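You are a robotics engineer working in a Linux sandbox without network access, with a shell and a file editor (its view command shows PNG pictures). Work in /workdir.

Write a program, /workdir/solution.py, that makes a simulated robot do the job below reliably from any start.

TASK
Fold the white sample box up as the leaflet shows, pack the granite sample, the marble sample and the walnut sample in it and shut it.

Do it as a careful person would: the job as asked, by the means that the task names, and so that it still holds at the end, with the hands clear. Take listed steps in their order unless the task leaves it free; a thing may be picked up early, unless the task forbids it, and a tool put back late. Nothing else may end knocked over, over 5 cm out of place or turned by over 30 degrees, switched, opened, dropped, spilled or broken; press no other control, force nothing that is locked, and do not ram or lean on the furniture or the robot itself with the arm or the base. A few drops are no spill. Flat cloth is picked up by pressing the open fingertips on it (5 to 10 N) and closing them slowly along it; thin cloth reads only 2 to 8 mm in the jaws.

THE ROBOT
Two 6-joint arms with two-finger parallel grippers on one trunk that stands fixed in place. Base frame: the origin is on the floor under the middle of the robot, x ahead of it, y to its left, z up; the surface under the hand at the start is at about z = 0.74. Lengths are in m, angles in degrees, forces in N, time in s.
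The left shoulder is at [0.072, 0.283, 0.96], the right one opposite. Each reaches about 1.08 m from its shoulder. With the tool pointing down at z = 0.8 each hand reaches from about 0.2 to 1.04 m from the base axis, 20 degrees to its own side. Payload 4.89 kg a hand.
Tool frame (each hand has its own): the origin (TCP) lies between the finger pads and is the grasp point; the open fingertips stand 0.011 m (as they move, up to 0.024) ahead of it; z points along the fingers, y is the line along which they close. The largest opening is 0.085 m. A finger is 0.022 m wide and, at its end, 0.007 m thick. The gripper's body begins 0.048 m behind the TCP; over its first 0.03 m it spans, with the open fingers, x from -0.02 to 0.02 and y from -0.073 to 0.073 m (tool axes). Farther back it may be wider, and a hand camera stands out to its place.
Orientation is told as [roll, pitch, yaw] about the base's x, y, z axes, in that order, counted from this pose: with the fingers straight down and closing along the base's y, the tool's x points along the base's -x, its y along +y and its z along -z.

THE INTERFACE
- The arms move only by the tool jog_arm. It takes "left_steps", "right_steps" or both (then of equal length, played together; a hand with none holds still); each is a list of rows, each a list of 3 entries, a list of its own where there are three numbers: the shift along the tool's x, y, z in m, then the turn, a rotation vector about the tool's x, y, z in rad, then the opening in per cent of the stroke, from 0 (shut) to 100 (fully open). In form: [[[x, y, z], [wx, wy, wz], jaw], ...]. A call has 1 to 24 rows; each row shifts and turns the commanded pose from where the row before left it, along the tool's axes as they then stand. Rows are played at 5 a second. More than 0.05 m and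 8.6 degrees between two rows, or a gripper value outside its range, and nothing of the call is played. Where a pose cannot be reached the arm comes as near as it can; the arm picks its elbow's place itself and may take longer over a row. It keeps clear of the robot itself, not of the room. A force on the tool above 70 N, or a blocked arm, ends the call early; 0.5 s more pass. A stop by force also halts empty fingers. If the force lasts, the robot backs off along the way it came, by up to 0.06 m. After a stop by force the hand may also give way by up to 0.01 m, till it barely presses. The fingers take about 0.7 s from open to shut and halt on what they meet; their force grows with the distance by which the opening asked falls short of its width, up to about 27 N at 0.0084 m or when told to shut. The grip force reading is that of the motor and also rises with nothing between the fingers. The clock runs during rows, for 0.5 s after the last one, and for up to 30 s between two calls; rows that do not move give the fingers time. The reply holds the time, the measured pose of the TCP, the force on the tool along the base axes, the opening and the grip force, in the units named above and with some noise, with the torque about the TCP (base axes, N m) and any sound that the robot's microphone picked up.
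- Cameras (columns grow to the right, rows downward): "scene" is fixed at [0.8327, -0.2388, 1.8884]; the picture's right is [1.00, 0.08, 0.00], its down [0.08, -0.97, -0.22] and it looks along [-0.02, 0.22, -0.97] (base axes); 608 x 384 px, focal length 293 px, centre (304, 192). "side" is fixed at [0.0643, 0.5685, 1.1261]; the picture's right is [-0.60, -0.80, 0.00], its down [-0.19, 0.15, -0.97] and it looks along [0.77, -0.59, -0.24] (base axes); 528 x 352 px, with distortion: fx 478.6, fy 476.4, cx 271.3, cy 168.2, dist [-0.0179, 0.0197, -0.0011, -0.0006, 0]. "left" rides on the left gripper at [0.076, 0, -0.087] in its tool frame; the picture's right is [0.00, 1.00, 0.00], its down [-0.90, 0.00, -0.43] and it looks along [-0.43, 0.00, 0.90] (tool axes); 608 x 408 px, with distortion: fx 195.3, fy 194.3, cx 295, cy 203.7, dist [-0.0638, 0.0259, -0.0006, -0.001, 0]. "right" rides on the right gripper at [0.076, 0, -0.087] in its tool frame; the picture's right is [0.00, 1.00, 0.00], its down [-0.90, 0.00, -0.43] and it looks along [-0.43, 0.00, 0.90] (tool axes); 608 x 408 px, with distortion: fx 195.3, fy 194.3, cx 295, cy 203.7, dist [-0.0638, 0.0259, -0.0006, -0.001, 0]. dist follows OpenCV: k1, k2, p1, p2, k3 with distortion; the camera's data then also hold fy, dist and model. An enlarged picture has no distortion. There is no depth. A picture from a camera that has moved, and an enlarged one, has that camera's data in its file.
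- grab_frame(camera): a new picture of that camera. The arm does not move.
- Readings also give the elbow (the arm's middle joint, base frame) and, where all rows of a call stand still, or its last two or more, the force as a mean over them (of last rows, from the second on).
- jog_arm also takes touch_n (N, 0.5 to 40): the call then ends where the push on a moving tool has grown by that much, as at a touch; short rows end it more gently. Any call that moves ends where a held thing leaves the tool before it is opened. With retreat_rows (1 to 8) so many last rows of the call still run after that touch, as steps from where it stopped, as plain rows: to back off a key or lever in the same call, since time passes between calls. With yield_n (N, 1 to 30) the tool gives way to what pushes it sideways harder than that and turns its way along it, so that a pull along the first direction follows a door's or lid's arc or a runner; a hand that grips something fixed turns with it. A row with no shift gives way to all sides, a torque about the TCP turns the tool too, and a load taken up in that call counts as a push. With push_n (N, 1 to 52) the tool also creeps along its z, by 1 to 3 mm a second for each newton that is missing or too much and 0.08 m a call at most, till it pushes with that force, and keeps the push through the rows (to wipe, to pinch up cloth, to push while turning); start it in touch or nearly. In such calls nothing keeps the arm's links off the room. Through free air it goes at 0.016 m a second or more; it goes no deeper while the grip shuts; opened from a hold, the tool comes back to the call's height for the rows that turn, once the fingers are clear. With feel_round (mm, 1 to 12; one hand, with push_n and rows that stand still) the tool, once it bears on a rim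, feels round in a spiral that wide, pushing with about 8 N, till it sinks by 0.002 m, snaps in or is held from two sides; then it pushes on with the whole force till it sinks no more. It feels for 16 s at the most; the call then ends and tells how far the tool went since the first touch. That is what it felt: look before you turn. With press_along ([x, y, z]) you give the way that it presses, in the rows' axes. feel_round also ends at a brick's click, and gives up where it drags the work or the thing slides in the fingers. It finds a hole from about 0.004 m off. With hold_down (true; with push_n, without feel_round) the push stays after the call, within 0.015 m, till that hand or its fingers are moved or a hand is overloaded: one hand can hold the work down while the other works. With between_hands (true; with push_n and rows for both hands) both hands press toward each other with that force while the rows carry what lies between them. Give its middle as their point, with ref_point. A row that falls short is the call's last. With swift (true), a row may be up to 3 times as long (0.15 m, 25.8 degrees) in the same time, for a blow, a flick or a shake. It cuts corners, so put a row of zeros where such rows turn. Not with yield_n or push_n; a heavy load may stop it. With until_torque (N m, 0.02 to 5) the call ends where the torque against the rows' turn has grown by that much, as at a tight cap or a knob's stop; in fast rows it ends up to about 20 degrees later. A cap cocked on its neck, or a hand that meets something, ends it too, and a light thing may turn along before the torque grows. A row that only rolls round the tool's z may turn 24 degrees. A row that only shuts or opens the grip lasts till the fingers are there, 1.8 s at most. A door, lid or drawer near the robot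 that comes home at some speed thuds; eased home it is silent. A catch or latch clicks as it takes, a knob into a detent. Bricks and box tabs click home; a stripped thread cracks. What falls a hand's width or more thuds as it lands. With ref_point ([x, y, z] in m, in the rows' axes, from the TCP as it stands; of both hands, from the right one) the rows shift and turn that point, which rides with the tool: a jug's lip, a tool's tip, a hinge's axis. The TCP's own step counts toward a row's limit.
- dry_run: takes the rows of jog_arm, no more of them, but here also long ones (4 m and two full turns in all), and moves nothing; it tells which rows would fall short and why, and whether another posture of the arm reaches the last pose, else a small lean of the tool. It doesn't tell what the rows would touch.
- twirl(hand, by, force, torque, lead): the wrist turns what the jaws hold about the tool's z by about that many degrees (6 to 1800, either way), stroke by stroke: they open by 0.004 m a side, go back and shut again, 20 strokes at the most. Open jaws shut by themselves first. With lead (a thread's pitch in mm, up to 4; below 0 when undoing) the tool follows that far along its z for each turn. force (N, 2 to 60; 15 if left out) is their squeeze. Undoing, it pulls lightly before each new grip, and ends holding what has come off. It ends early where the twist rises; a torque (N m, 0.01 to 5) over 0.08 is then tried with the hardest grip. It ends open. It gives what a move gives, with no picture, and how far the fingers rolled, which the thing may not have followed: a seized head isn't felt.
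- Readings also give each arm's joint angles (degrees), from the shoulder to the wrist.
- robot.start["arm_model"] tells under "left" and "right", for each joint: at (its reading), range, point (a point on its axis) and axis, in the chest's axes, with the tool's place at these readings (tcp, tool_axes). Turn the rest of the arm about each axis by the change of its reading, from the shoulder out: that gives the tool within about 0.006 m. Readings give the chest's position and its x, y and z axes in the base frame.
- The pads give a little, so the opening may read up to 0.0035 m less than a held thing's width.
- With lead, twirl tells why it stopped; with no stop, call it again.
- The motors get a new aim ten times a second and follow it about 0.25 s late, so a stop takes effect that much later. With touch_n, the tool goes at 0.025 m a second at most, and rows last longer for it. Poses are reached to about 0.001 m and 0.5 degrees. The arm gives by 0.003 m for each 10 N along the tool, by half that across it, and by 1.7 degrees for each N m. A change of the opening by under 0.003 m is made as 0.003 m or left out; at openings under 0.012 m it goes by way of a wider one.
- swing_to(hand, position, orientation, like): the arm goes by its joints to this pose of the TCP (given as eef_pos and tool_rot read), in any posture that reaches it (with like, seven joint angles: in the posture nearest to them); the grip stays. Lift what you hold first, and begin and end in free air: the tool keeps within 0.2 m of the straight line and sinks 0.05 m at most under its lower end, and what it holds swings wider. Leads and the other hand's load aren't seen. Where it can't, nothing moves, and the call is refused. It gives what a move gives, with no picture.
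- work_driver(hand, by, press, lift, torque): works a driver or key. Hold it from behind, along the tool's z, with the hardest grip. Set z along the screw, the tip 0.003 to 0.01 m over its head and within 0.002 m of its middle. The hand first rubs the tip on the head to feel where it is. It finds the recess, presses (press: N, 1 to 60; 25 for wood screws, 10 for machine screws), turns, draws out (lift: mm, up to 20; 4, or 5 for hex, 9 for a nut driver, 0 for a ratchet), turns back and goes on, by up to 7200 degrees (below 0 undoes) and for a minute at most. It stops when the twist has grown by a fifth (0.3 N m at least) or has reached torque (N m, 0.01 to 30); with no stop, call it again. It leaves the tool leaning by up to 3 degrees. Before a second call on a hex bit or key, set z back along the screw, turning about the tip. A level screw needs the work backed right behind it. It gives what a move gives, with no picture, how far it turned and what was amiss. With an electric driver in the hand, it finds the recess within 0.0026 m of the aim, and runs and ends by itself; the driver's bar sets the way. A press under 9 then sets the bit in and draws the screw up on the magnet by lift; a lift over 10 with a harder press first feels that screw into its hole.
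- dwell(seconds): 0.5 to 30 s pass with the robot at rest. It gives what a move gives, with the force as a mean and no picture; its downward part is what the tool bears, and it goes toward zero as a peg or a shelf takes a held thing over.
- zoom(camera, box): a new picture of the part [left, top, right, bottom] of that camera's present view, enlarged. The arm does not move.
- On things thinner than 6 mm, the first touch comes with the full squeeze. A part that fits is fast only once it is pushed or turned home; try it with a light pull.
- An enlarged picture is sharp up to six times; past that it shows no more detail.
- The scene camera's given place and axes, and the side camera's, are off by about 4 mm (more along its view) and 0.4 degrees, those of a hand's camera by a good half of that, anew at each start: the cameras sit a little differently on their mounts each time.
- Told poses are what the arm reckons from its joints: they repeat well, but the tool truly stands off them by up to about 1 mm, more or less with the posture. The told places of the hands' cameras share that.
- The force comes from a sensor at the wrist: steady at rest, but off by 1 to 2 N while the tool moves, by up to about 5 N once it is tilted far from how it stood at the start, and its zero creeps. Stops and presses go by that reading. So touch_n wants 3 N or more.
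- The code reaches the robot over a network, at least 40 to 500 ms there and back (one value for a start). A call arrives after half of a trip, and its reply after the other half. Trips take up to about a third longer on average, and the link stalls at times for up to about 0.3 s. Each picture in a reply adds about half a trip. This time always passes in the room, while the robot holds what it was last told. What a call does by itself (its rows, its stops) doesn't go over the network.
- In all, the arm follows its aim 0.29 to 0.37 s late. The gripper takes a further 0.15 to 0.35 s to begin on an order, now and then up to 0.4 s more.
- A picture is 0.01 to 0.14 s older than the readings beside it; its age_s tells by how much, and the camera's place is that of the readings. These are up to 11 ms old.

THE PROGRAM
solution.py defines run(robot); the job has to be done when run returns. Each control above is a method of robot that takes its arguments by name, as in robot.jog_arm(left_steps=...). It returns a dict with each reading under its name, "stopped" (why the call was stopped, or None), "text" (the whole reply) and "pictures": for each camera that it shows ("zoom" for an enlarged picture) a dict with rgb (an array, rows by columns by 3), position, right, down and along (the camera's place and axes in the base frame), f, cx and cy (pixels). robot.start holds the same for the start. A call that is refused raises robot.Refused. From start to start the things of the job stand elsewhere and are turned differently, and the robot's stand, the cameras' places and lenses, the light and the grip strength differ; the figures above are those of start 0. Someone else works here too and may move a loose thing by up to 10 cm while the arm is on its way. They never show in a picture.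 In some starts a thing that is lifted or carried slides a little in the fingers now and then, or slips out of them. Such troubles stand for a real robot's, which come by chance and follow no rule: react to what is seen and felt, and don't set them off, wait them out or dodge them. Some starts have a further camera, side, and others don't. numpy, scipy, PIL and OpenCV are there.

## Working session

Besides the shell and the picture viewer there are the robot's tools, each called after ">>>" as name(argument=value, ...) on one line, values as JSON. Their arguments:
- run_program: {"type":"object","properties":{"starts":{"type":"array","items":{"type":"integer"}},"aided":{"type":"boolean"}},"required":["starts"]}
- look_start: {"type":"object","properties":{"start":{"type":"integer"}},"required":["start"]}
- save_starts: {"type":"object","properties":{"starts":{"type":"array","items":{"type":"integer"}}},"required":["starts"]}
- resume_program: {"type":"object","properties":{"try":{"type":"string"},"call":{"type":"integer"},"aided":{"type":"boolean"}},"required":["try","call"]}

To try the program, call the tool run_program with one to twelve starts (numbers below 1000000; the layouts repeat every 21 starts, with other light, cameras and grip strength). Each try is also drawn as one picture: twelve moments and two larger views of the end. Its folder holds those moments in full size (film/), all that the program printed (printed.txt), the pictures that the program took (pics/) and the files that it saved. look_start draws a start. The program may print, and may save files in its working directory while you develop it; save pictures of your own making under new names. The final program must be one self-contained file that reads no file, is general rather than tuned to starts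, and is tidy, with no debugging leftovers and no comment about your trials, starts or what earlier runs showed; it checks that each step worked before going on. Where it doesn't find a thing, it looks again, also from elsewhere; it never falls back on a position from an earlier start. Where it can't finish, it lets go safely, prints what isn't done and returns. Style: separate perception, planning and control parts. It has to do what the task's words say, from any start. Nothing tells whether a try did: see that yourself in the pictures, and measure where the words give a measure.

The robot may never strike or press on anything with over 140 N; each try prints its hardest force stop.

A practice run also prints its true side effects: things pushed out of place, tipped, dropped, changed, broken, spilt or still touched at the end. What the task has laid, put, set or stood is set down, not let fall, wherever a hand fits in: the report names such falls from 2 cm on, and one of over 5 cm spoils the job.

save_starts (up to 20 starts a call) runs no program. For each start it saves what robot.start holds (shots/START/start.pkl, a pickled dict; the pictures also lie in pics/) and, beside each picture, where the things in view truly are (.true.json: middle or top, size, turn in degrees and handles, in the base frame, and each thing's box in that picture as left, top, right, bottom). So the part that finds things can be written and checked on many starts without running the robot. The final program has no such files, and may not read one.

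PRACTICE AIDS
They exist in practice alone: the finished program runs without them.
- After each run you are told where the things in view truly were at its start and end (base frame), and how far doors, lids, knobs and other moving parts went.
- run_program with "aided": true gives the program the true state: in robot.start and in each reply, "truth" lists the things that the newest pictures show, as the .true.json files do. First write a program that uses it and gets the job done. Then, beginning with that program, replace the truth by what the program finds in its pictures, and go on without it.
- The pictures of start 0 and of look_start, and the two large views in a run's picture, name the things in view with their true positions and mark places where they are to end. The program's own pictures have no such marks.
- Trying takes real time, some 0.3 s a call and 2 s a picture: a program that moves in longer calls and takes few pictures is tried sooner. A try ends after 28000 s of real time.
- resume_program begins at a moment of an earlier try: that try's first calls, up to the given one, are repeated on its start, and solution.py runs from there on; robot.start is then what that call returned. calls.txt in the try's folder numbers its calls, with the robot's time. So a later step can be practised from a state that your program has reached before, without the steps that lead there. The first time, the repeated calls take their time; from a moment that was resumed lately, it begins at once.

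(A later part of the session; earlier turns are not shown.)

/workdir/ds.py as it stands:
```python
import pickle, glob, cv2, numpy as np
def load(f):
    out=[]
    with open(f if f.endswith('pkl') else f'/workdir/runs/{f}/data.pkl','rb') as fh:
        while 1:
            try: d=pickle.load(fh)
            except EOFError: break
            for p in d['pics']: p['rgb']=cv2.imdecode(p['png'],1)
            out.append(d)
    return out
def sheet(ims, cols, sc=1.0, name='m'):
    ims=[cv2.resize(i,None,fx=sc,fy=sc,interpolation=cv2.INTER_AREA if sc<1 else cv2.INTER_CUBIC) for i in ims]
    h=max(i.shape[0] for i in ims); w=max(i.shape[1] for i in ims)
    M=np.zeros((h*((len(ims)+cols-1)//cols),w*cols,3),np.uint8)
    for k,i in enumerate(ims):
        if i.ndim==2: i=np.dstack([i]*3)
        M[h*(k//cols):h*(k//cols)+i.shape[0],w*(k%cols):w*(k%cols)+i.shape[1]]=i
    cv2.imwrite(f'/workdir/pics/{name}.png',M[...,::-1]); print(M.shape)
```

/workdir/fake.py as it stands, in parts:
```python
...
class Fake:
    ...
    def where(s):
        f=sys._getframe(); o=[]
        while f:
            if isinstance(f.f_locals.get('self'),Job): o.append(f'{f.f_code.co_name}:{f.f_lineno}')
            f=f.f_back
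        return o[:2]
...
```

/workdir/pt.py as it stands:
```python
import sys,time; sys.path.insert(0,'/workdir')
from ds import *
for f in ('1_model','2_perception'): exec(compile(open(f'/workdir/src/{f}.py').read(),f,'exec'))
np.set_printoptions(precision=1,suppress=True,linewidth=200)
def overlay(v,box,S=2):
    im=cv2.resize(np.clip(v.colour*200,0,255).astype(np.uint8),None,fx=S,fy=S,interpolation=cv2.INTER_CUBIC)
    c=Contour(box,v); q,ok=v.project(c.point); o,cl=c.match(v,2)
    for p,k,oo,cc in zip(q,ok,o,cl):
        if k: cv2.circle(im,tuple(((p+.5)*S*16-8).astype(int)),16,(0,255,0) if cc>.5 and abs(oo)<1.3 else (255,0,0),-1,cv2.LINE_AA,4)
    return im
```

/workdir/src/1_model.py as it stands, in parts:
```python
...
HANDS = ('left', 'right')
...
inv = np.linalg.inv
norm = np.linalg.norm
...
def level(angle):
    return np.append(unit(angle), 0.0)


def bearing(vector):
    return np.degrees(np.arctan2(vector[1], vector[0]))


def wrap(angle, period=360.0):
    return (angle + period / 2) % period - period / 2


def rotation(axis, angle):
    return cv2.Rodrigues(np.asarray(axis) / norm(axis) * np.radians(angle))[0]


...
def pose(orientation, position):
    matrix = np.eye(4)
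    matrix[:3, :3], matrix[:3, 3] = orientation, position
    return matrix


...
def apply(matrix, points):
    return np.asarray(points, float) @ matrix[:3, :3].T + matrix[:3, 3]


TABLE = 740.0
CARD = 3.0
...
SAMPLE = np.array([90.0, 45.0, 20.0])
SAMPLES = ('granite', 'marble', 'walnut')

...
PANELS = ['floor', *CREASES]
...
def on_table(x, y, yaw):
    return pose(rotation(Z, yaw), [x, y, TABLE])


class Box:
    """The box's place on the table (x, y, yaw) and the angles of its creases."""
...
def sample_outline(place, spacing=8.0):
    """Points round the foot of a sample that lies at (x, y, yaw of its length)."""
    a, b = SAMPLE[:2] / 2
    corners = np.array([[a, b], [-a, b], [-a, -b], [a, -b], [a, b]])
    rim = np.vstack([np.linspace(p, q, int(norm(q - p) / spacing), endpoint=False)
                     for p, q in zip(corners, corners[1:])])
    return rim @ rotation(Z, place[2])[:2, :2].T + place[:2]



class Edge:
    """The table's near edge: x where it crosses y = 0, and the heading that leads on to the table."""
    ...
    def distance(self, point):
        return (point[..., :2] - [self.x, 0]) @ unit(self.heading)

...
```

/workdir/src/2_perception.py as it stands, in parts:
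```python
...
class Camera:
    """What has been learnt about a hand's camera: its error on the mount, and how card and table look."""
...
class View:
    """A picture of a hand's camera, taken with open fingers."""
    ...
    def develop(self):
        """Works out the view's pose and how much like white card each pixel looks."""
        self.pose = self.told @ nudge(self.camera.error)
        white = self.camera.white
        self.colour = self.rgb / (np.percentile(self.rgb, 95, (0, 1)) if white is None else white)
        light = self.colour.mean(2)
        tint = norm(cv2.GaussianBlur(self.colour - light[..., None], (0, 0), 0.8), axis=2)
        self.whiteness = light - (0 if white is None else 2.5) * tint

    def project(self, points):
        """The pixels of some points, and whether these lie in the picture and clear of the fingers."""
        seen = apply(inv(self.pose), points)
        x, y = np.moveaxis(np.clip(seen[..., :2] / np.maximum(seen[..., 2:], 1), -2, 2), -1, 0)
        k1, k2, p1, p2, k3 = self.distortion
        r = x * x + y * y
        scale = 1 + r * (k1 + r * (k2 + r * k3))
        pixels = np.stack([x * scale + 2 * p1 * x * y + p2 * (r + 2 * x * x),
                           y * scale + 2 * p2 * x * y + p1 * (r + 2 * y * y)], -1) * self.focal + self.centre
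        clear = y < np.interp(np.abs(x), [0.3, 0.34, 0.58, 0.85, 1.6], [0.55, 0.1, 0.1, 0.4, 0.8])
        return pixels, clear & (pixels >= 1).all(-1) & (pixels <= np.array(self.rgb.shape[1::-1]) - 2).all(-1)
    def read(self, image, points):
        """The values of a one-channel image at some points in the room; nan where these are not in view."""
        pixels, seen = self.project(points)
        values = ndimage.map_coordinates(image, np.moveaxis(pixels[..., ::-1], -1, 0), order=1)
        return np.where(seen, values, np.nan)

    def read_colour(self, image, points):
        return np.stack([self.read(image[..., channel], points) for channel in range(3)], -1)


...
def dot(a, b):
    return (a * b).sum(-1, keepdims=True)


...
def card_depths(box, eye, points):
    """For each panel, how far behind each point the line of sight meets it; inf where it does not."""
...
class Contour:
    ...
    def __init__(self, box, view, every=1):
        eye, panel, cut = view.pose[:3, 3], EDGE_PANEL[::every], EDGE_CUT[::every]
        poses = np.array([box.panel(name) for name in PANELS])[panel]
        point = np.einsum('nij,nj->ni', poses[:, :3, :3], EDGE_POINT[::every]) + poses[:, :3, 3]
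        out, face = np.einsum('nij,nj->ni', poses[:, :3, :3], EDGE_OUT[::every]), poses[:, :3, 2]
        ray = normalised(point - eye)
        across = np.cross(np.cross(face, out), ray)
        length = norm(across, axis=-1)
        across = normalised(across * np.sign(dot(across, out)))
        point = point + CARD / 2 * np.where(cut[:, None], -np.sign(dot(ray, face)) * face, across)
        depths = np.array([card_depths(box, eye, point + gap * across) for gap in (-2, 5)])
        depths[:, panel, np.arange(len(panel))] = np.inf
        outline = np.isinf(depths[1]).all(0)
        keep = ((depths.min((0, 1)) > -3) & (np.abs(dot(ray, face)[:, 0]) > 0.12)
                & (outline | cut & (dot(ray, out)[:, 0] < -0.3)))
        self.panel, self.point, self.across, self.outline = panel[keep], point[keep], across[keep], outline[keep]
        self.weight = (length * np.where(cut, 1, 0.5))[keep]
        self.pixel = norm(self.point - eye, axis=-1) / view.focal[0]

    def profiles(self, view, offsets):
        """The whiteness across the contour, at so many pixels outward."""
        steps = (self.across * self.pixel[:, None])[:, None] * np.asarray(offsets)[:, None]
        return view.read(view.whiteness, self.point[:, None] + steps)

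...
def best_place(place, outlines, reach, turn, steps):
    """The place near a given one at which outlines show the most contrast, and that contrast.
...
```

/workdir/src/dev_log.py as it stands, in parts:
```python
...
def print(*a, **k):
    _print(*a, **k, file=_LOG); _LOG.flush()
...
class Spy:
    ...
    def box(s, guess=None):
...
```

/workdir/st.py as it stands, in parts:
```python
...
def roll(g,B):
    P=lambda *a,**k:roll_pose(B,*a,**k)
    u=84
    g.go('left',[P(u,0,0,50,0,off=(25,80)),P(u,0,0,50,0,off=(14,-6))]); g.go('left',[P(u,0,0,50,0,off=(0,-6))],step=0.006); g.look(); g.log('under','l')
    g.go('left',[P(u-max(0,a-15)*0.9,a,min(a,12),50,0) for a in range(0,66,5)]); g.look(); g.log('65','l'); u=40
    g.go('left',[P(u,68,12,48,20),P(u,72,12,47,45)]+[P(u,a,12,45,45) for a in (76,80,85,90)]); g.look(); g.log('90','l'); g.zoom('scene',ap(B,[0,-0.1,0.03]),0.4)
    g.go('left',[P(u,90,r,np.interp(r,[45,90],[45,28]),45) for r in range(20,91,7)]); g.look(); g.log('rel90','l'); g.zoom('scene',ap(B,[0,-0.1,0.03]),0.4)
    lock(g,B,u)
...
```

View /workdir/pics/m.png

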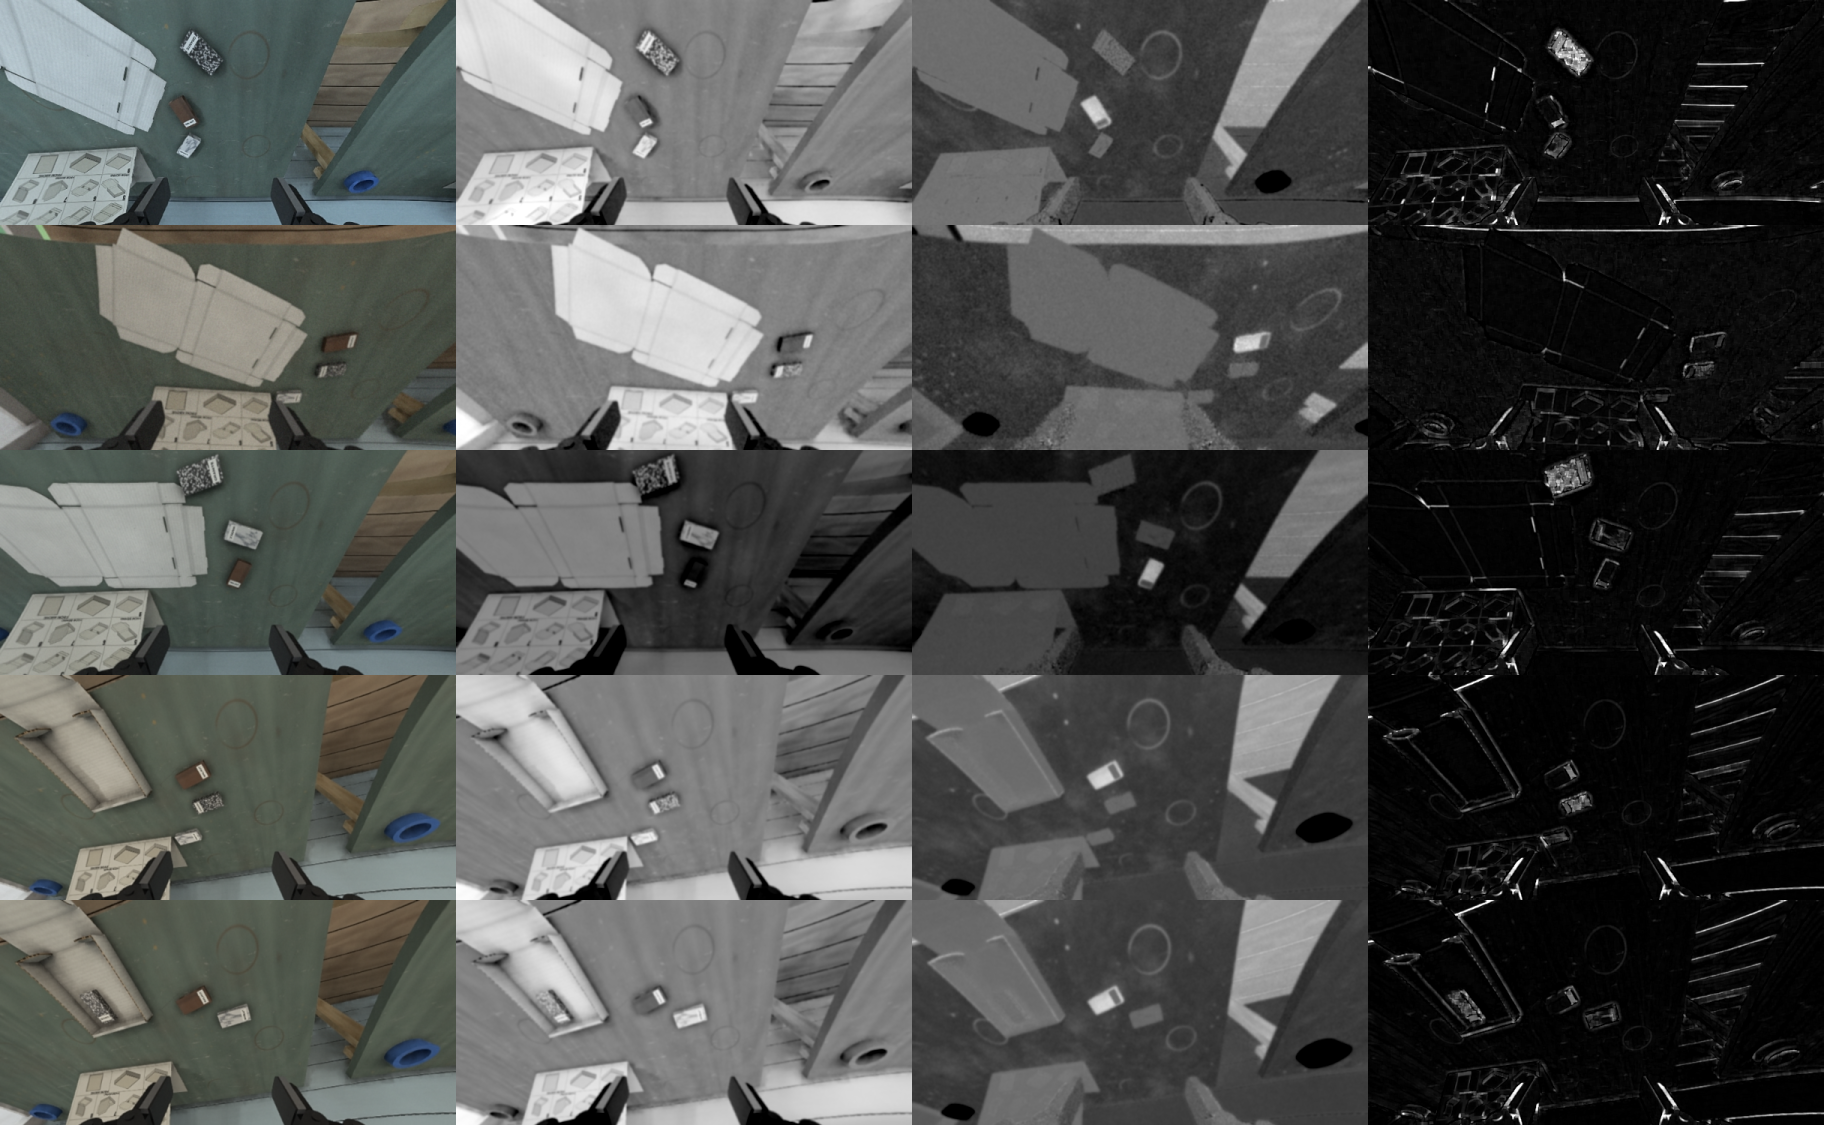

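```bash
cd /workdir && cp src/2_perception.py /tmp/2_old.py && python3 - <<'E'
s=open('src/2_perception.py').read()

s=s.replace('''        self.whiteness = light - (0 if white is None else 2.5) * tint

''','''        self.whiteness = light - (0 if white is None else 2.5) * tint
        if self.camera.table is not None:
            self.develop_cover(np.log(self.camera.table / white))

    def develop_cover(self, table):
        """Hue runs from 0 for the table's to 1 for grey, whatever the shade; cover is 1 where the table is hidden."""
        relative = np.log(np.maximum(cv2.GaussianBlur(self.colour, (0, 0), 0.8), 0.02)) - table
        toward_grey = table.mean() - table
        self.hue = relative @ toward_grey / max(toward_grey @ toward_grey, 1e-3)
        self.cover = np.clip(np.maximum(1.25 * self.hue - 0.25, 4 * relative.mean(2) - 1.4), 0, 1)

''')

old=s[s.index("        point = point + CARD / 2 * np.where(cut"):s.index("    def profiles")]
new='''        shown = -np.sign(dot(ray, face)) * face
        border = point + CARD / 2 * np.where(cut[:, None], shown, across)
        depths = np.array([card_depths(box, eye, border + gap * across) for gap in (-2, 6)])
        depths[:, panel, np.arange(len(panel))] = np.inf
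        backed, outline = np.isfinite(depths[0]).any(0), np.isinf(depths[1]).all(0)
        unhidden, brown = depths.min((0, 1)) > -3, cut & (dot(ray, out)[:, 0] < -0.3)
        inner = unhidden & (outline | brown) & ((np.abs(dot(ray, face)[:, 0]) > 0.12) | brown & backed)
        outer = unhidden & brown & ~outline

        def both(first, second):
            return np.concatenate([first[inner], second[outer]])

        self.panel, self.outline = both(panel, panel), both(outline, outline)
        self.point, self.across = both(border, point - CARD / 2 * shown), both(across, -across)
        self.weight = both(length * np.where(cut & ~outer, 1, 0.6), length * 0.6)
        self.pixel = norm(self.point - eye, axis=-1) / view.focal[0]

'''
s=s.replace(old,new)

s+='''
def level_grid(xs, ys, z):
    return np.stack(np.meshgrid(xs, ys, [z], indexing='ij'), -1)[:, :, 0]


def cast(view, points, z):
    """Where the lines of sight through some points meet a level plane."""
    eye = view.pose[:3, 3]
    return eye + (points - eye) * (z - eye[2]) / (points[:, 2:] - eye[2])


def sample_silhouette(view, place, step):
    """A sample's outline in a view, as best_place takes it."""
    foot = sample_outline(place, SAMPLE[1])
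    corners = np.vstack([np.pad(foot, ((0, 0), (0, 1)), constant_values=TABLE + z) for z in (0, SAMPLE[2])])
    hull = cv2.convexHull(np.float32(cast(view, corners, SAMPLE_MIDDLE)[:, :2]))[:, 0]
    rows = [(np.append(a + part * (b - a), SAMPLE_MIDDLE), step * level(bearing(b - a) - 90))
            for a, b in zip(hull, np.roll(hull, -1, 0))
            for part in np.arange(2.5, norm(b - a), 5) / norm(b - a)]
    return [view, view.cover, *map(np.array, zip(*rows))]


def sample_candidates(views, box, edge, cell=3.0, count=8):
    """Places where something of a sample's size covers the table outside the box, the clearest first."""
    xs, ys = np.arange(edge.x - 60, edge.x + 560, cell), np.arange(-560, 540, cell)
    grid = level_grid(xs, ys, SAMPLE_MIDDLE)
    total, seen = np.zeros((2, len(xs), len(ys)))
    for view in views:
        cover = view.read(view.cover, grid)
        for name in PANELS:
            corners = (cast(view, box.corners(name), SAMPLE_MIDDLE)[:, 1::-1] - [ys[0], xs[0]]) / cell
            cv2.fillConvexPoly(cover, np.int32(np.round(corners)), np.nan)
        total += np.nan_to_num(cover)
        seen += ~np.isnan(cover)
    cover = total / np.maximum(seen, 1) * (edge.distance(grid) > 0)
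    span, yaws, scores = np.arange(-24, 25) * cell, np.arange(0, 180, 10), []
    for yaw in yaws:
        outside = (np.abs(level_grid(span, span, 0) @ rotation(Z, yaw))[..., :2] - SAMPLE[:2] / 2).max(-1)
        core, ring = outside < -1, (outside > 6) & (outside < 18)
        scores.append(cv2.filter2D(cover, -1, core / core.sum() - ring / ring.sum()))
    score, yaw = np.max(scores, 0), yaws[np.argmax(scores, 0)]
    for _ in range(count):
        best = np.unravel_index(score.argmax(), score.shape)
        yield np.append(grid[best][:2], yaw[best]), score[best]
        score[norm(grid - grid[best], axis=-1) < SAMPLE[1] - 3] = -1


def fit_sample(views, place):
    for reach, turn, steps in ((12, 15, (3, 3)), (3, 3, (1, 1))):
        place, _ = best_place(place, [sample_silhouette(view, place, steps[0] + 1) for view in views], reach, turn, steps)
    return place


def material(views, place):
    """Tells the samples apart: walnut is red, marble is light, granite is neither."""
    top = apply(on_table(*place), level_grid(np.linspace(-38, 38, 20), np.linspace(-16, 16, 9), SAMPLE[2]))
    hue = np.nanmedian([view.read(view.hue, top) for view in views])
    light = np.nanmedian([view.read(view.colour.mean(2), top) for view in views])
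    return hue, light
'''
open('src/2_perception.py','w').write(s)
m=open('src/1_model.py').read()
m=m.replace("SAMPLES = (","SAMPLE_MIDDLE = TABLE + SAMPLE[2] / 2\nSAMPLES = (").replace("+ place[:2]\n\n\n\nclass Edge","+ place[:2]\n\n\nclass Edge")
open('src/1_model.py','w').write(m)
E
cat > /tmp/a.py <<'E'
exec(open('/workdir/pt.py').read())
import pickle,json
def learn(views,box):
    for v in views:
        on=np.vstack([apply(box.pose,level_grid(np.linspace(-80,80,12),np.linspace(-170,320,30),CARD)).reshape(-1,3)])
        g=level_grid(np.arange(660,950,10),np.arange(-600,400,10),TABLE).reshape(-1,3)
        loc=apply(inv(box.pose),g); g=g[(np.abs(loc[:,0])>155)|(loc[:,1]<-210)|(loc[:,1]>390)]
        v.camera.white=np.nanmedian(v.read_colour(v.rgb,on),0); v.camera.table=np.nanmedian(v.read_colour(v.rgb,g),0); v.develop()
for n in range(20):
    st=pickle.load(open(f'/workdir/shots/{n}/start.pkl','rb')); T={}
    for f in glob.glob(f'/workdir/shots/{n}/pics/*.true.json'): T.update({t['name']:t for t in json.load(open(f))['things']})
    S={k:np.array([*(1000*np.array(T[k+' sample']['centre'][:2])),T[k+' sample']['yaw']+90]) for k in SAMPLES}
    b=T['white sample box']; box=Box([1000*b['centre'][0],1000*b['centre'][1],b['yaw']%360])
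    V=[View(st['pictures'][h],Camera()) for h in HANDS]; learn(V,box)
    if np.isnan(V[0].camera.white).any(): print(n,'no white'); continue
    t=time.time(); out=[]
    for p,sc in list(sample_candidates(V,box,Edge(600,0)))[:5]:
        p=fit_sample(V,p); k=min(S,key=lambda k:norm((S[k]-p)[:2])); e=p-S[k]; e[2]=wrap(e[2],180); h,l=material(V,p)
        out.append(f'{k[:3]} {sc:.2f} {e.round().astype(int)} h{h:.1f} l{l:.2f}' if norm(e[:2])<25 else f'-- {sc:.2f} {p[:2].astype(int)} h{h:.1f} l{l:.2f}')
    print(n,(V[0].camera.table/V[0].camera.white*100).round(),' | '.join(out))
print(time.time()-t)
E
python3 /tmp/a.py 2>&1 | grep -v -i warn
```

```text
0 [48. 53. 50.] gra 0.92 [-1  7  0] h1.0 l0.58 | wal 0.73 [-3  4  1] h2.7 l0.40 | -- 0.71 [1062 -301] h1.1 l0.95 | mar 0.67 [ 2 11  1] h1.0 l0.90 | -- 0.65 [1039  -61] h1.2 l0.85
1 [46. 52. 49.] gra 0.84 [ 3  3 -1] h1.0 l0.57 | mar 0.73 [ 2  2 -1] h1.0 l0.90 | -- 0.63 [1113 -416] h1.1 l0.79 | -- 0.61 [1130 -463] h1.1 l0.88 | -- 0.56 [1101 -398] h1.1 l0.76
2 [42. 47. 44.] gra 0.88 [-1 -1  0] h1.0 l0.54 | mar 0.76 [ 4  1 -2] h0.9 l0.79 | -- 0.72 [635 545] h2.0 l0.60 | -- 0.71 [789 544] h2.0 l0.44 | -- 0.57 [1134 -416] h1.1 l0.86
3 [41. 46. 43.] mar 0.87 [ 2 -1  1] h1.0 l0.86 | gra 0.84 [0 1 2] h1.0 l0.50 | -- 0.72 [636 545] h1.8 l0.53 | -- 0.68 [764 547] h1.8 l0.42 | -- 0.65 [1047 -176] h1.2 l0.57
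4 [46. 51. 47.] mar 0.85 [0 1 0] h1.0 l0.86 | gra 0.83 [ 3  2 -1] h0.9 l0.52 | wal 0.78 [13 20 38] h1.3 l0.42 | -- 0.67 [ 613 -182] h1.9 l0.52 | -- 0.67 [614  12] h1.9 l0.51
5 [41. 47. 45.] mar 0.75 [ 2 -1  1] h0.9 l0.88 | gra 0.73 [ 0 -1  0] h0.9 l0.50 | -- 0.72 [615  49] h2.2 l0.48 | -- 0.72 [ 617 -219] h2.2 l0.52 | -- 0.71 [615 307] h2.3 l0.60
6 [46. 51. 49.] gra 0.90 [-1  0 -1] h1.0 l0.57 | mar 0.82 [-1  1  0] h1.0 l0.90 | -- 0.71 [1002  -59] h1.1 l0.92 | -- 0.60 [1005 -122] h1.1 l0.92 | -- 0.57 [1125 -389] h1.1 l0.97
7 [43. 49. 47.] mar 0.78 [ 1 -2  1] h0.9 l0.88 | gra 0.75 [ 1  0 -1] h0.9 l0.48 | wal 0.74 [ 0 -6 -1] h2.9 l0.36 | -- 0.74 [1060 -542] h1.1 l0.82 | -- 0.63 [1032  394] h2.5 l0.39
8 [42. 48. 45.] -- 0.85 [1020   83] h1.3 l0.46 | -- 0.79 [1011  460] h1.9 l0.37 | -- 0.76 [1086 -488] h1.1 l0.92 | mar 0.74 [0 2 0] h0.9 l0.78 | -- 0.66 [1116 -541] h1.1 l0.98
9 [46. 51. 47.] mar 0.77 [-1  4  0] h1.0 l0.87 | gra 0.74 [-2  3 -2] h1.0 l0.54 | wal 0.71 [-1 -2  1] h2.4 l0.37 | -- 0.71 [633 543] h1.7 l0.53 | -- 0.69 [1108  529] h1.7 l0.43
10 [44. 50. 46.] wal 0.89 [ 0 -1  3] h2.7 l0.36 | gra 0.86 [ 2 -2  1] h1.0 l0.57 | mar 0.81 [ 1 -1 -1] h1.0 l0.89 | -- 0.70 [639 539] h1.9 l0.49 | -- 0.60 [ 992 -139] h1.1 l0.92
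11 [44. 50. 46.] gra 0.85 [0 0 1] h1.0 l0.59 | -- 0.70 [642 537] h2.0 l0.62 | -- 0.68 [848 542] h2.1 l0.38 | -- 0.64 [966 214] h0.7 l0.58 | -- 0.57 [1032 -140] h1.1 l0.86
12 [41. 46. 43.] gra 0.77 [-2  3  1] h1.0 l0.52 | wal 0.64 [4 2 3] h2.9 l0.36 | -- 0.57 [1116 -445] h1.1 l0.87 | -- 0.56 [660 469] h1.9 l0.40 | -- 0.56 [1110 -217] h1.2 l0.83
13 [45. 50. 47.] gra 0.81 [5 1 2] h1.0 l0.57 | wal 0.74 [3 3 2] h2.7 l0.37 | -- 0.58 [1111 -239] h1.1 l0.99 | -- 0.56 [637 444] h1.8 l0.61 | -- 0.55 [1065  419] h1.9 l0.43
14 [45. 51. 47.] gra 0.80 [-2 -2  1] h1.0 l0.53 | mar 0.80 [ 1  3 -2] h1.0 l0.89 | wal 0.66 [ 5  7 -2] h2.3 l0.37 | -- 0.63 [630 536] h1.6 l0.50 | -- 0.61 [726 538] h1.6 l0.39
15 [40. 45. 42.] gra 0.87 [ 0 -2  0] h1.0 l0.52 | mar 0.80 [ 0 -2  0] h0.9 l0.86 | -- 0.72 [768 540] h1.9 l0.43 | -- 0.72 [633 541] h1.9 l0.59 | -- 0.68 [1078 -170] h1.1 l0.91
16 [46. 52. 49.] mar 0.84 [-4  4  1] h1.0 l0.92 | gra 0.80 [2 0 0] h0.9 l0.54 | -- 0.72 [639 543] h2.0 l0.54 | -- 0.70 [738 543] h2.0 l0.40 | -- 0.52 [977 514] h2.3 l0.44
17 [45. 50. 47.] mar 0.90 [-1  2 -2] h1.0 l0.91 | gra 0.81 [1 1 0] h0.9 l0.56 | -- 0.76 [1000  459] h2.3 l0.37 | wal 0.74 [-3  1 -1] h2.6 l0.36 | -- 0.64 [1005  469] h2.3 l0.37
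18 [42. 47. 45.] gra 0.90 [ 2 -1  0] h1.0 l0.55 | mar 0.84 [2 1 0] h1.0 l0.88 | -- 0.70 [638 541] h2.1 l0.64 | wal 0.68 [ 0  0 -1] h2.9 l0.36 | -- 0.63 [807 544] h1.9 l0.42
19 [46. 52. 49.] gra 0.81 [-6 -2  0] h1.0 l0.57 | -- 0.76 [1068  499] h2.8 l0.29 | -- 0.76 [621 322] h2.4 l0.64 | -- 0.76 [619 258] h2.5 l0.62 | -- 0.76 [612 -95] h2.5 l0.53
0.4138450622558594
```

```bash
cd /workdir && python3 - <<'E'
s=open('src/2_perception.py').read()
a=s.index("def sample_candidates"); b=s.index("def fit_sample")
s=s[:a]+'''def sample_candidates(views, box, edge, cell=3.0):
    """Places outside the box where something of a sample's size has bare table on three sides, clearest first."""
    xs, ys = np.arange(edge.x - 60, edge.x + 560, cell), np.arange(-560, 540, cell)
    grid = level_grid(xs, ys, SAMPLE_MIDDLE)
    total, seen, boxed = np.zeros((3, len(xs), len(ys)), np.float32)
    for view in views:
        cover = view.read(view.cover, grid)
        for name in PANELS:
            corners = (cast(view, box.corners(name), SAMPLE_MIDDLE)[:, 1::-1] - [ys[0], xs[0]]) / cell
            for image, value in ((cover, np.nan), (boxed, 1)):
                cv2.fillConvexPoly(image, np.int32(np.round(corners)), value)
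        total += np.nan_to_num(cover)
        seen += ~np.isnan(cover)
    covered = total / np.maximum(seen, 1)
    bare = np.where(seen > 0, 1 - covered, 0.8 * boxed)
    span, yaws, scores = np.arange(-24, 25) * cell, np.arange(0, 180, 10), []

    def mean(image, window):
        return cv2.filter2D(image, -1, window / window.sum(), borderType=cv2.BORDER_CONSTANT)

    for yaw in yaws:
        local = (level_grid(span, span, 0) @ rotation(Z, yaw))[..., :2]
        beyond = np.abs(local) - SAMPLE[:2] / 2
        sides = np.sort([mean(bare, (np.abs(beyond[..., k] - 13) < 6) & (beyond[..., 1 - k] < 0) & (sign * local[..., k] > 0))
                         for k in (0, 1) for sign in (-1, 1)], 0)
        scores.append(mean(covered, beyond.max(-1) < 0) + 0.2 * sides[0] + 0.8 * sides[1] - 1)
    score, yaw = np.max(scores, 0) * (edge.distance(grid) > 0), yaws[np.argmax(scores, 0)]
    while score.max() > 0.3:
        best = np.unravel_index(score.argmax(), score.shape)
        yield np.append(grid[best][:2], yaw[best]), score[best]
        score[norm(grid - grid[best], axis=-1) < SAMPLE[1] - 3] = 0


'''+s[b:]
open('src/2_perception.py','w').write(s)
E
cat >> /tmp/a.py <<'E'
for r in ['035_start7','035_start13','035_start2','032_start10','032_start13','028_start18']:
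    D=load(r); C={h:Camera() for h in HANDS}
    for d in D:
        if d['kind'] not in ('survey','samples','sample'): continue
        if d['kind']!='sample': box=Box(*d['box'])
        V=[View(p,C[p['hand']]) for p in d['pics']]; S=d['samples']
        if d['kind']=='survey': learn(V,box)
        out=[]
        for p,sc in list(sample_candidates(V,box,Edge(600,0)))[:5]:
            p=fit_sample(V,p); k=min(S,key=lambda k:norm((S[k]-p)[:2])); e=p-S[k]; e[2]=wrap(e[2],180); h,l=material(V,p)
            out.append(f'{k[:3]} {sc:.2f} {e.round().astype(int)} h{h:.1f} l{l:.2f}' if norm(e[:2])<25 else f'-- {sc:.2f} {p[:2].astype(int)} h{h:.1f} l{l:.2f}')
        print(r,d['kind'],d.get('name',''),' | '.join(out))
E
python3 /tmp/a.py 2>&1 | grep -v -i warn
```

```text
0 [48. 53. 50.] gra 0.93 [-1  7  0] h1.0 l0.58 | wal 0.73 [-2  4  2] h2.7 l0.41 | mar 0.64 [-1 16 35] h1.0 l0.86 | -- 0.42 [1041 -279] h1.1 l0.93 | -- 0.41 [853 247] h1.1 l0.48
1 [46. 52. 49.] gra 0.83 [ 3  3 -1] h1.0 l0.57 | mar 0.70 [ 2  2 -1] h1.0 l0.90 | -- 0.41 [1039  456] h1.8 l0.41 | -- 0.40 [872 225] h0.7 l0.65 | -- 0.36 [813 222] h0.8 l0.65
2 [42. 47. 44.] gra 0.85 [-1 -1  0] h1.0 l0.54 | mar 0.56 [ 3  2 -9] h0.9 l0.79 | -- 0.42 [1020  492] h2.4 l0.44 | -- 0.36 [697  96] h0.4 l0.45 | -- 0.31 [1022  214] h0.3 l0.45
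3 [41. 46. 43.] gra 0.84 [0 1 2] h1.0 l0.50 | mar 0.78 [ 2 -1  1] h1.0 l0.86 | wal 0.61 [  4 -10 -19] h2.7 l0.35 | wal 0.59 [  4   9 -43] h2.2 l0.35 | -- 0.38 [696  75] h0.9 l0.68
4 [46. 51. 47.] mar 0.84 [0 0 0] h1.0 l0.86 | gra 0.79 [ 3  2 -1] h0.9 l0.52 | -- 0.60 [930  63] h1.2 l0.46 | -- 0.42 [820  88] h0.6 l0.56 | gra 0.38 [-11 -11  -2] h0.9 l0.50
5 [41. 47. 45.] mar 0.75 [ 2 -1  1] h0.9 l0.88 | gra 0.70 [ 0 -1  0] h0.9 l0.50 | wal 0.42 [-19  -4 -68] h1.2 l0.38 | -- 0.37 [1070  493] h2.6 l0.43 | -- 0.34 [831 126] h0.9 l0.69
6 [46. 51. 49.] gra 0.88 [-1  0 -1] h1.0 l0.57 | mar 0.80 [-1  1  0] h1.0 l0.90 | -- 0.37 [765 266] h0.9 l0.74 | -- 0.34 [810 323] h0.4 l0.50 | -- 0.34 [660 215] h0.9 l0.50
7 [43. 49. 47.] mar 0.73 [ 1 -2  0] h0.9 l0.89 | wal 0.73 [ 2 -3 -1] h2.9 l0.36 | gra 0.71 [ 1  0 -1] h0.9 l0.48 | -- 0.38 [858   9] h3.0 l0.36 | -- 0.34 [897  50] h0.9 l0.44
8 [42. 48. 45.] mar 0.72 [0 2 0] h0.9 l0.78 | -- 0.43 [841 193] h0.9 l0.72 | -- 0.34 [900 172] h0.8 l0.68
9 [46. 51. 47.] wal 0.77 [-1 -2  0] h2.4 l0.37 | mar 0.74 [-1  4  0] h1.0 l0.87 | gra 0.66 [-2  3 -2] h1.0 l0.54 | -- 0.48 [900  58] h2.3 l0.36 | -- 0.43 [924 104] h1.2 l0.40
10 [44. 50. 46.] gra 0.83 [ 2 -2  1] h1.0 l0.57 | wal 0.83 [ 0 -1  3] h2.7 l0.36 | mar 0.80 [ 1 -1 -1] h1.0 l0.89 | wal 0.47 [23 -9  2] h1.3 l0.43 | -- 0.39 [996 483] h2.1 l0.41
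11 [44. 50. 46.] gra 0.76 [0 0 2] h1.0 l0.60 | -- 0.42 [930 217] h0.9 l0.72
12 [41. 46. 43.] gra 0.73 [-2  4  0] h1.0 l0.53 | wal 0.60 [1 7 2] h2.9 l0.36 | -- 0.46 [870 106] h2.5 l0.37 | -- 0.45 [1049  466] h2.2 l0.45 | -- 0.40 [838 147] h1.0 l0.43
13 [45. 50. 47.] gra 0.81 [5 1 2] h1.0 l0.57 | wal 0.73 [3 3 2] h2.7 l0.37 | -- 0.51 [1064  421] h1.9 l0.42 | -- 0.43 [831  93] h1.0 l0.43 | -- 0.42 [1047  449] h1.9 l0.42
14 [45. 51. 47.] gra 0.78 [-3 -1  1] h1.0 l0.53 | mar 0.78 [ 1  3 -2] h1.0 l0.89 | wal 0.64 [ -1  10 -28] h2.3 l0.36 | wal 0.45 [ 17  -2 -28] h2.3 l0.37 | -- 0.39 [687  31] h1.0 l0.78
15 [40. 45. 42.] gra 0.77 [ 0 -2  0] h1.0 l0.52 | mar 0.75 [ 0 -2  1] h0.9 l0.86 | -- 0.46 [849 103] h0.6 l0.48 | -- 0.45 [679 153] h1.0 l0.47 | -- 0.39 [887 157] h0.9 l0.78
16 [46. 52. 49.] gra 0.76 [2 0 0] h0.9 l0.54 | mar 0.56 [-4  5  2] h1.0 l0.92
17 [45. 50. 47.] mar 0.83 [-1  2 -2] h1.0 l0.91 | wal 0.78 [-3  1 -1] h2.6 l0.36 | gra 0.77 [1 1 0] h0.9 l0.56 | -- 0.43 [909 114] h1.0 l0.46 | -- 0.43 [928 161] h1.2 l0.38
18 [42. 47. 45.] gra 0.84 [ 2 -1  0] h1.0 l0.55 | mar 0.81 [2 1 0] h1.0 l0.88 | wal 0.68 [ 0  0 -2] h2.9 l0.36 | -- 0.44 [1065  505] h2.3 l0.46 | -- 0.44 [891 207] h1.1 l0.44
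19 [46. 52. 49.] gra 0.78 [-6 -2  0] h1.0 l0.57 | mar 0.57 [20  9 87] h0.9 l0.79 | -- 0.35 [758 136] h0.5 l0.48
0.5865261554718018
035_start7 survey  wal 0.88 [ 1 -5  0] h3.0 l0.36 | gra 0.86 [ 1 -1  0] h1.0 l0.51 | mar 0.85 [ 1 -2 -2] h0.9 l0.85 | -- 0.46 [1035 -201] h1.1 l0.81 | -- 0.40 [897  51] h1.1 l0.42
035_start7 samples  wal 0.89 [ 2 -2  1] h3.0 l0.36 | gra 0.87 [ 1 -1 -1] h1.0 l0.53 | mar 0.84 [ 1 -2  0] h0.9 l0.84 | -- 0.40 [975 455] h2.5 l0.46 | -- 0.40 [847  29] h2.8 l0.35
035_start7 sample granite gra 0.75 [ 1  1 -2] h0.9 l0.49 | wal 0.59 [  2 -11 -17] h3.1 l0.34 | -- 0.56 [1035    7] h0.7 l0.66 | -- 0.33 [846  33] h2.8 l0.34 | -- 0.32 [698  83] h0.3 l0.41
035_start7 samples  wal 0.90 [ 2 -1  1] h3.0 l0.34 | mar 0.84 [ 1 -2 -1] h0.9 l0.81 | -- 0.42 [978 458] h2.5 l0.44 | -- 0.40 [898  51] h1.3 l0.35 | -- 0.39 [847  29] h2.8 l0.33
035_start7 samples  wal 0.91 [ 2 -2  1] h3.0 l0.38 | mar 0.90 [ 2 -1 -1] h0.9 l0.84 | -- 0.41 [850  30] h2.9 l0.37 | -- 0.39 [978 449] h2.5 l0.47 | -- 0.39 [894  52] h1.3 l0.38
035_start7 sample marble mar 0.84 [ 1 -2 -2] h0.9 l0.84 | wal 0.78 [ 2 -2  1] h2.5 l0.44 | -- 0.41 [861 -11] h1.1 l0.44 | -- 0.40 [969 108] h0.8 l0.79 | -- 0.36 [933 162] h0.2 l0.43
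035_start7 samples  wal 0.92 [ 2 -2  0] h3.1 l0.33 | -- 0.41 [977 447] h2.5 l0.40 | -- 0.40 [850  30] h2.9 l0.32 | -- 0.39 [894  52] h1.3 l0.33 | -- 0.34 [1012  478] h2.5 l0.39
035_start7 sample walnut wal 0.92 [2 0 0] h3.1 l0.34 | -- 0.64 [851 442] h1.8 l0.37 | -- 0.51 [1035 -206] h1.1 l0.86 | -- 0.44 [846  32] h2.1 l0.35 | -- 0.41 [900  55] h0.8 l0.42
035_start13 survey  wal 0.88 [3 3 1] h2.7 l0.37 | gra 0.84 [3 2 0] h0.9 l0.55 | mar 0.74 [2 1 2] h1.0 l0.91 | -- 0.41 [879 433] h1.7 l0.36 | -- 0.39 [808  32] h2.4 l0.37
035_start13 samples  wal 0.96 [3 2 1] h2.7 l0.35 | gra 0.88 [3 1 1] h0.9 l0.51 | mar 0.71 [ 4 -1  1] h1.0 l0.85 | -- 0.47 [985 463] h1.7 l0.44 | -- 0.43 [1001  481] h1.7 l0.42
035_start13 sample granite gra 0.93 [ 1 -1 -1] h1.0 l0.50 | wal 0.82 [1 0 0] h2.5 l0.38 | -- 0.40 [836  89] h1.0 l0.37 | -- 0.38 [920  37] h1.0 l0.42 | gra 0.37 [-1 22  0] h1.0 l0.38
035_start13 samples  wal 0.97 [3 2 0] h2.8 l0.34 | mar 0.70 [3 0 0] h1.0 l0.83 | -- 0.47 [979 457] h1.7 l0.43 | -- 0.44 [998 479] h1.8 l0.41 | -- 0.39 [812  28] h2.3 l0.34
035_start13 samples  wal 0.97 [3 3 0] h2.8 l0.34 | mar 0.91 [4 2 0] h1.0 l0.82 | -- 0.47 [985 462] h1.8 l0.42 | -- 0.42 [1008  488] h1.8 l0.39 | -- 0.39 [800  79] h1.0 l0.41
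035_start13 sample marble mar 0.93 [ 1 -1 -2] h1.0 l0.81 | wal 0.45 [-5 -1 11] h2.4 l0.41 | -- 0.40 [898 124] h0.9 l0.69 | mar 0.40 [ 0 23 -1] h1.0 l0.77 | -- 0.34 [827  15] h1.6 l0.41
035_start13 samples  wal 0.98 [3 3 1] h2.8 l0.32 | -- 0.48 [973 451] h1.7 l0.41 | -- 0.43 [1010  491] h1.8 l0.38 | -- 0.39 [799  79] h1.0 l0.39 | -- 0.39 [812  28] h2.2 l0.32
035_start13 sample walnut wal 0.92 [1 0 0] h2.6 l0.36 | -- 0.43 [796  75] h0.9 l0.41 | -- 0.41 [828  25] h2.5 l0.37 | -- 0.33 [838  83] h0.9 l0.36 | -- 0.32 [588 -62] h1.9 l0.52
035_start2 survey  gra 0.95 [-1  1  0] h1.0 l0.55 | mar 0.76 [ 1  0 -1] h0.9 l0.77 | wal 0.75 [ 1 -2  1] h2.9 l0.36 | -- 0.51 [1084  -14] h1.1 l0.84 | mar 0.45 [-14 -11  -2] h0.9 l0.78
032_start10 survey  mar 0.85 [ 1 -1  0] h1.0 l0.88 | gra 0.84 [ 2  0 -1] h1.0 l0.59 | wal 0.81 [ 1 -1  0] h2.7 l0.36 | -- 0.43 [1019 -125] h1.1 l0.84 | -- 0.40 [900 211] h1.8 l0.38
032_start13 survey  wal 0.88 [3 3 1] h2.7 l0.37 | gra 0.84 [3 2 0] h0.9 l0.55 | mar 0.74 [2 1 2] h1.0 l0.91 | -- 0.41 [876 422] h1.7 l0.35 | -- 0.39 [808  32] h2.4 l0.37
028_start18 survey  mar 0.89 [1 1 1] h1.0 l0.91 | gra 0.82 [1 1 0] h1.1 l0.56 | wal 0.78 [2 3 1] h2.9 l0.36 | -- 0.44 [1107  -63] h1.1 l0.90 | -- 0.39 [924 163] h2.7 l0.36
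```

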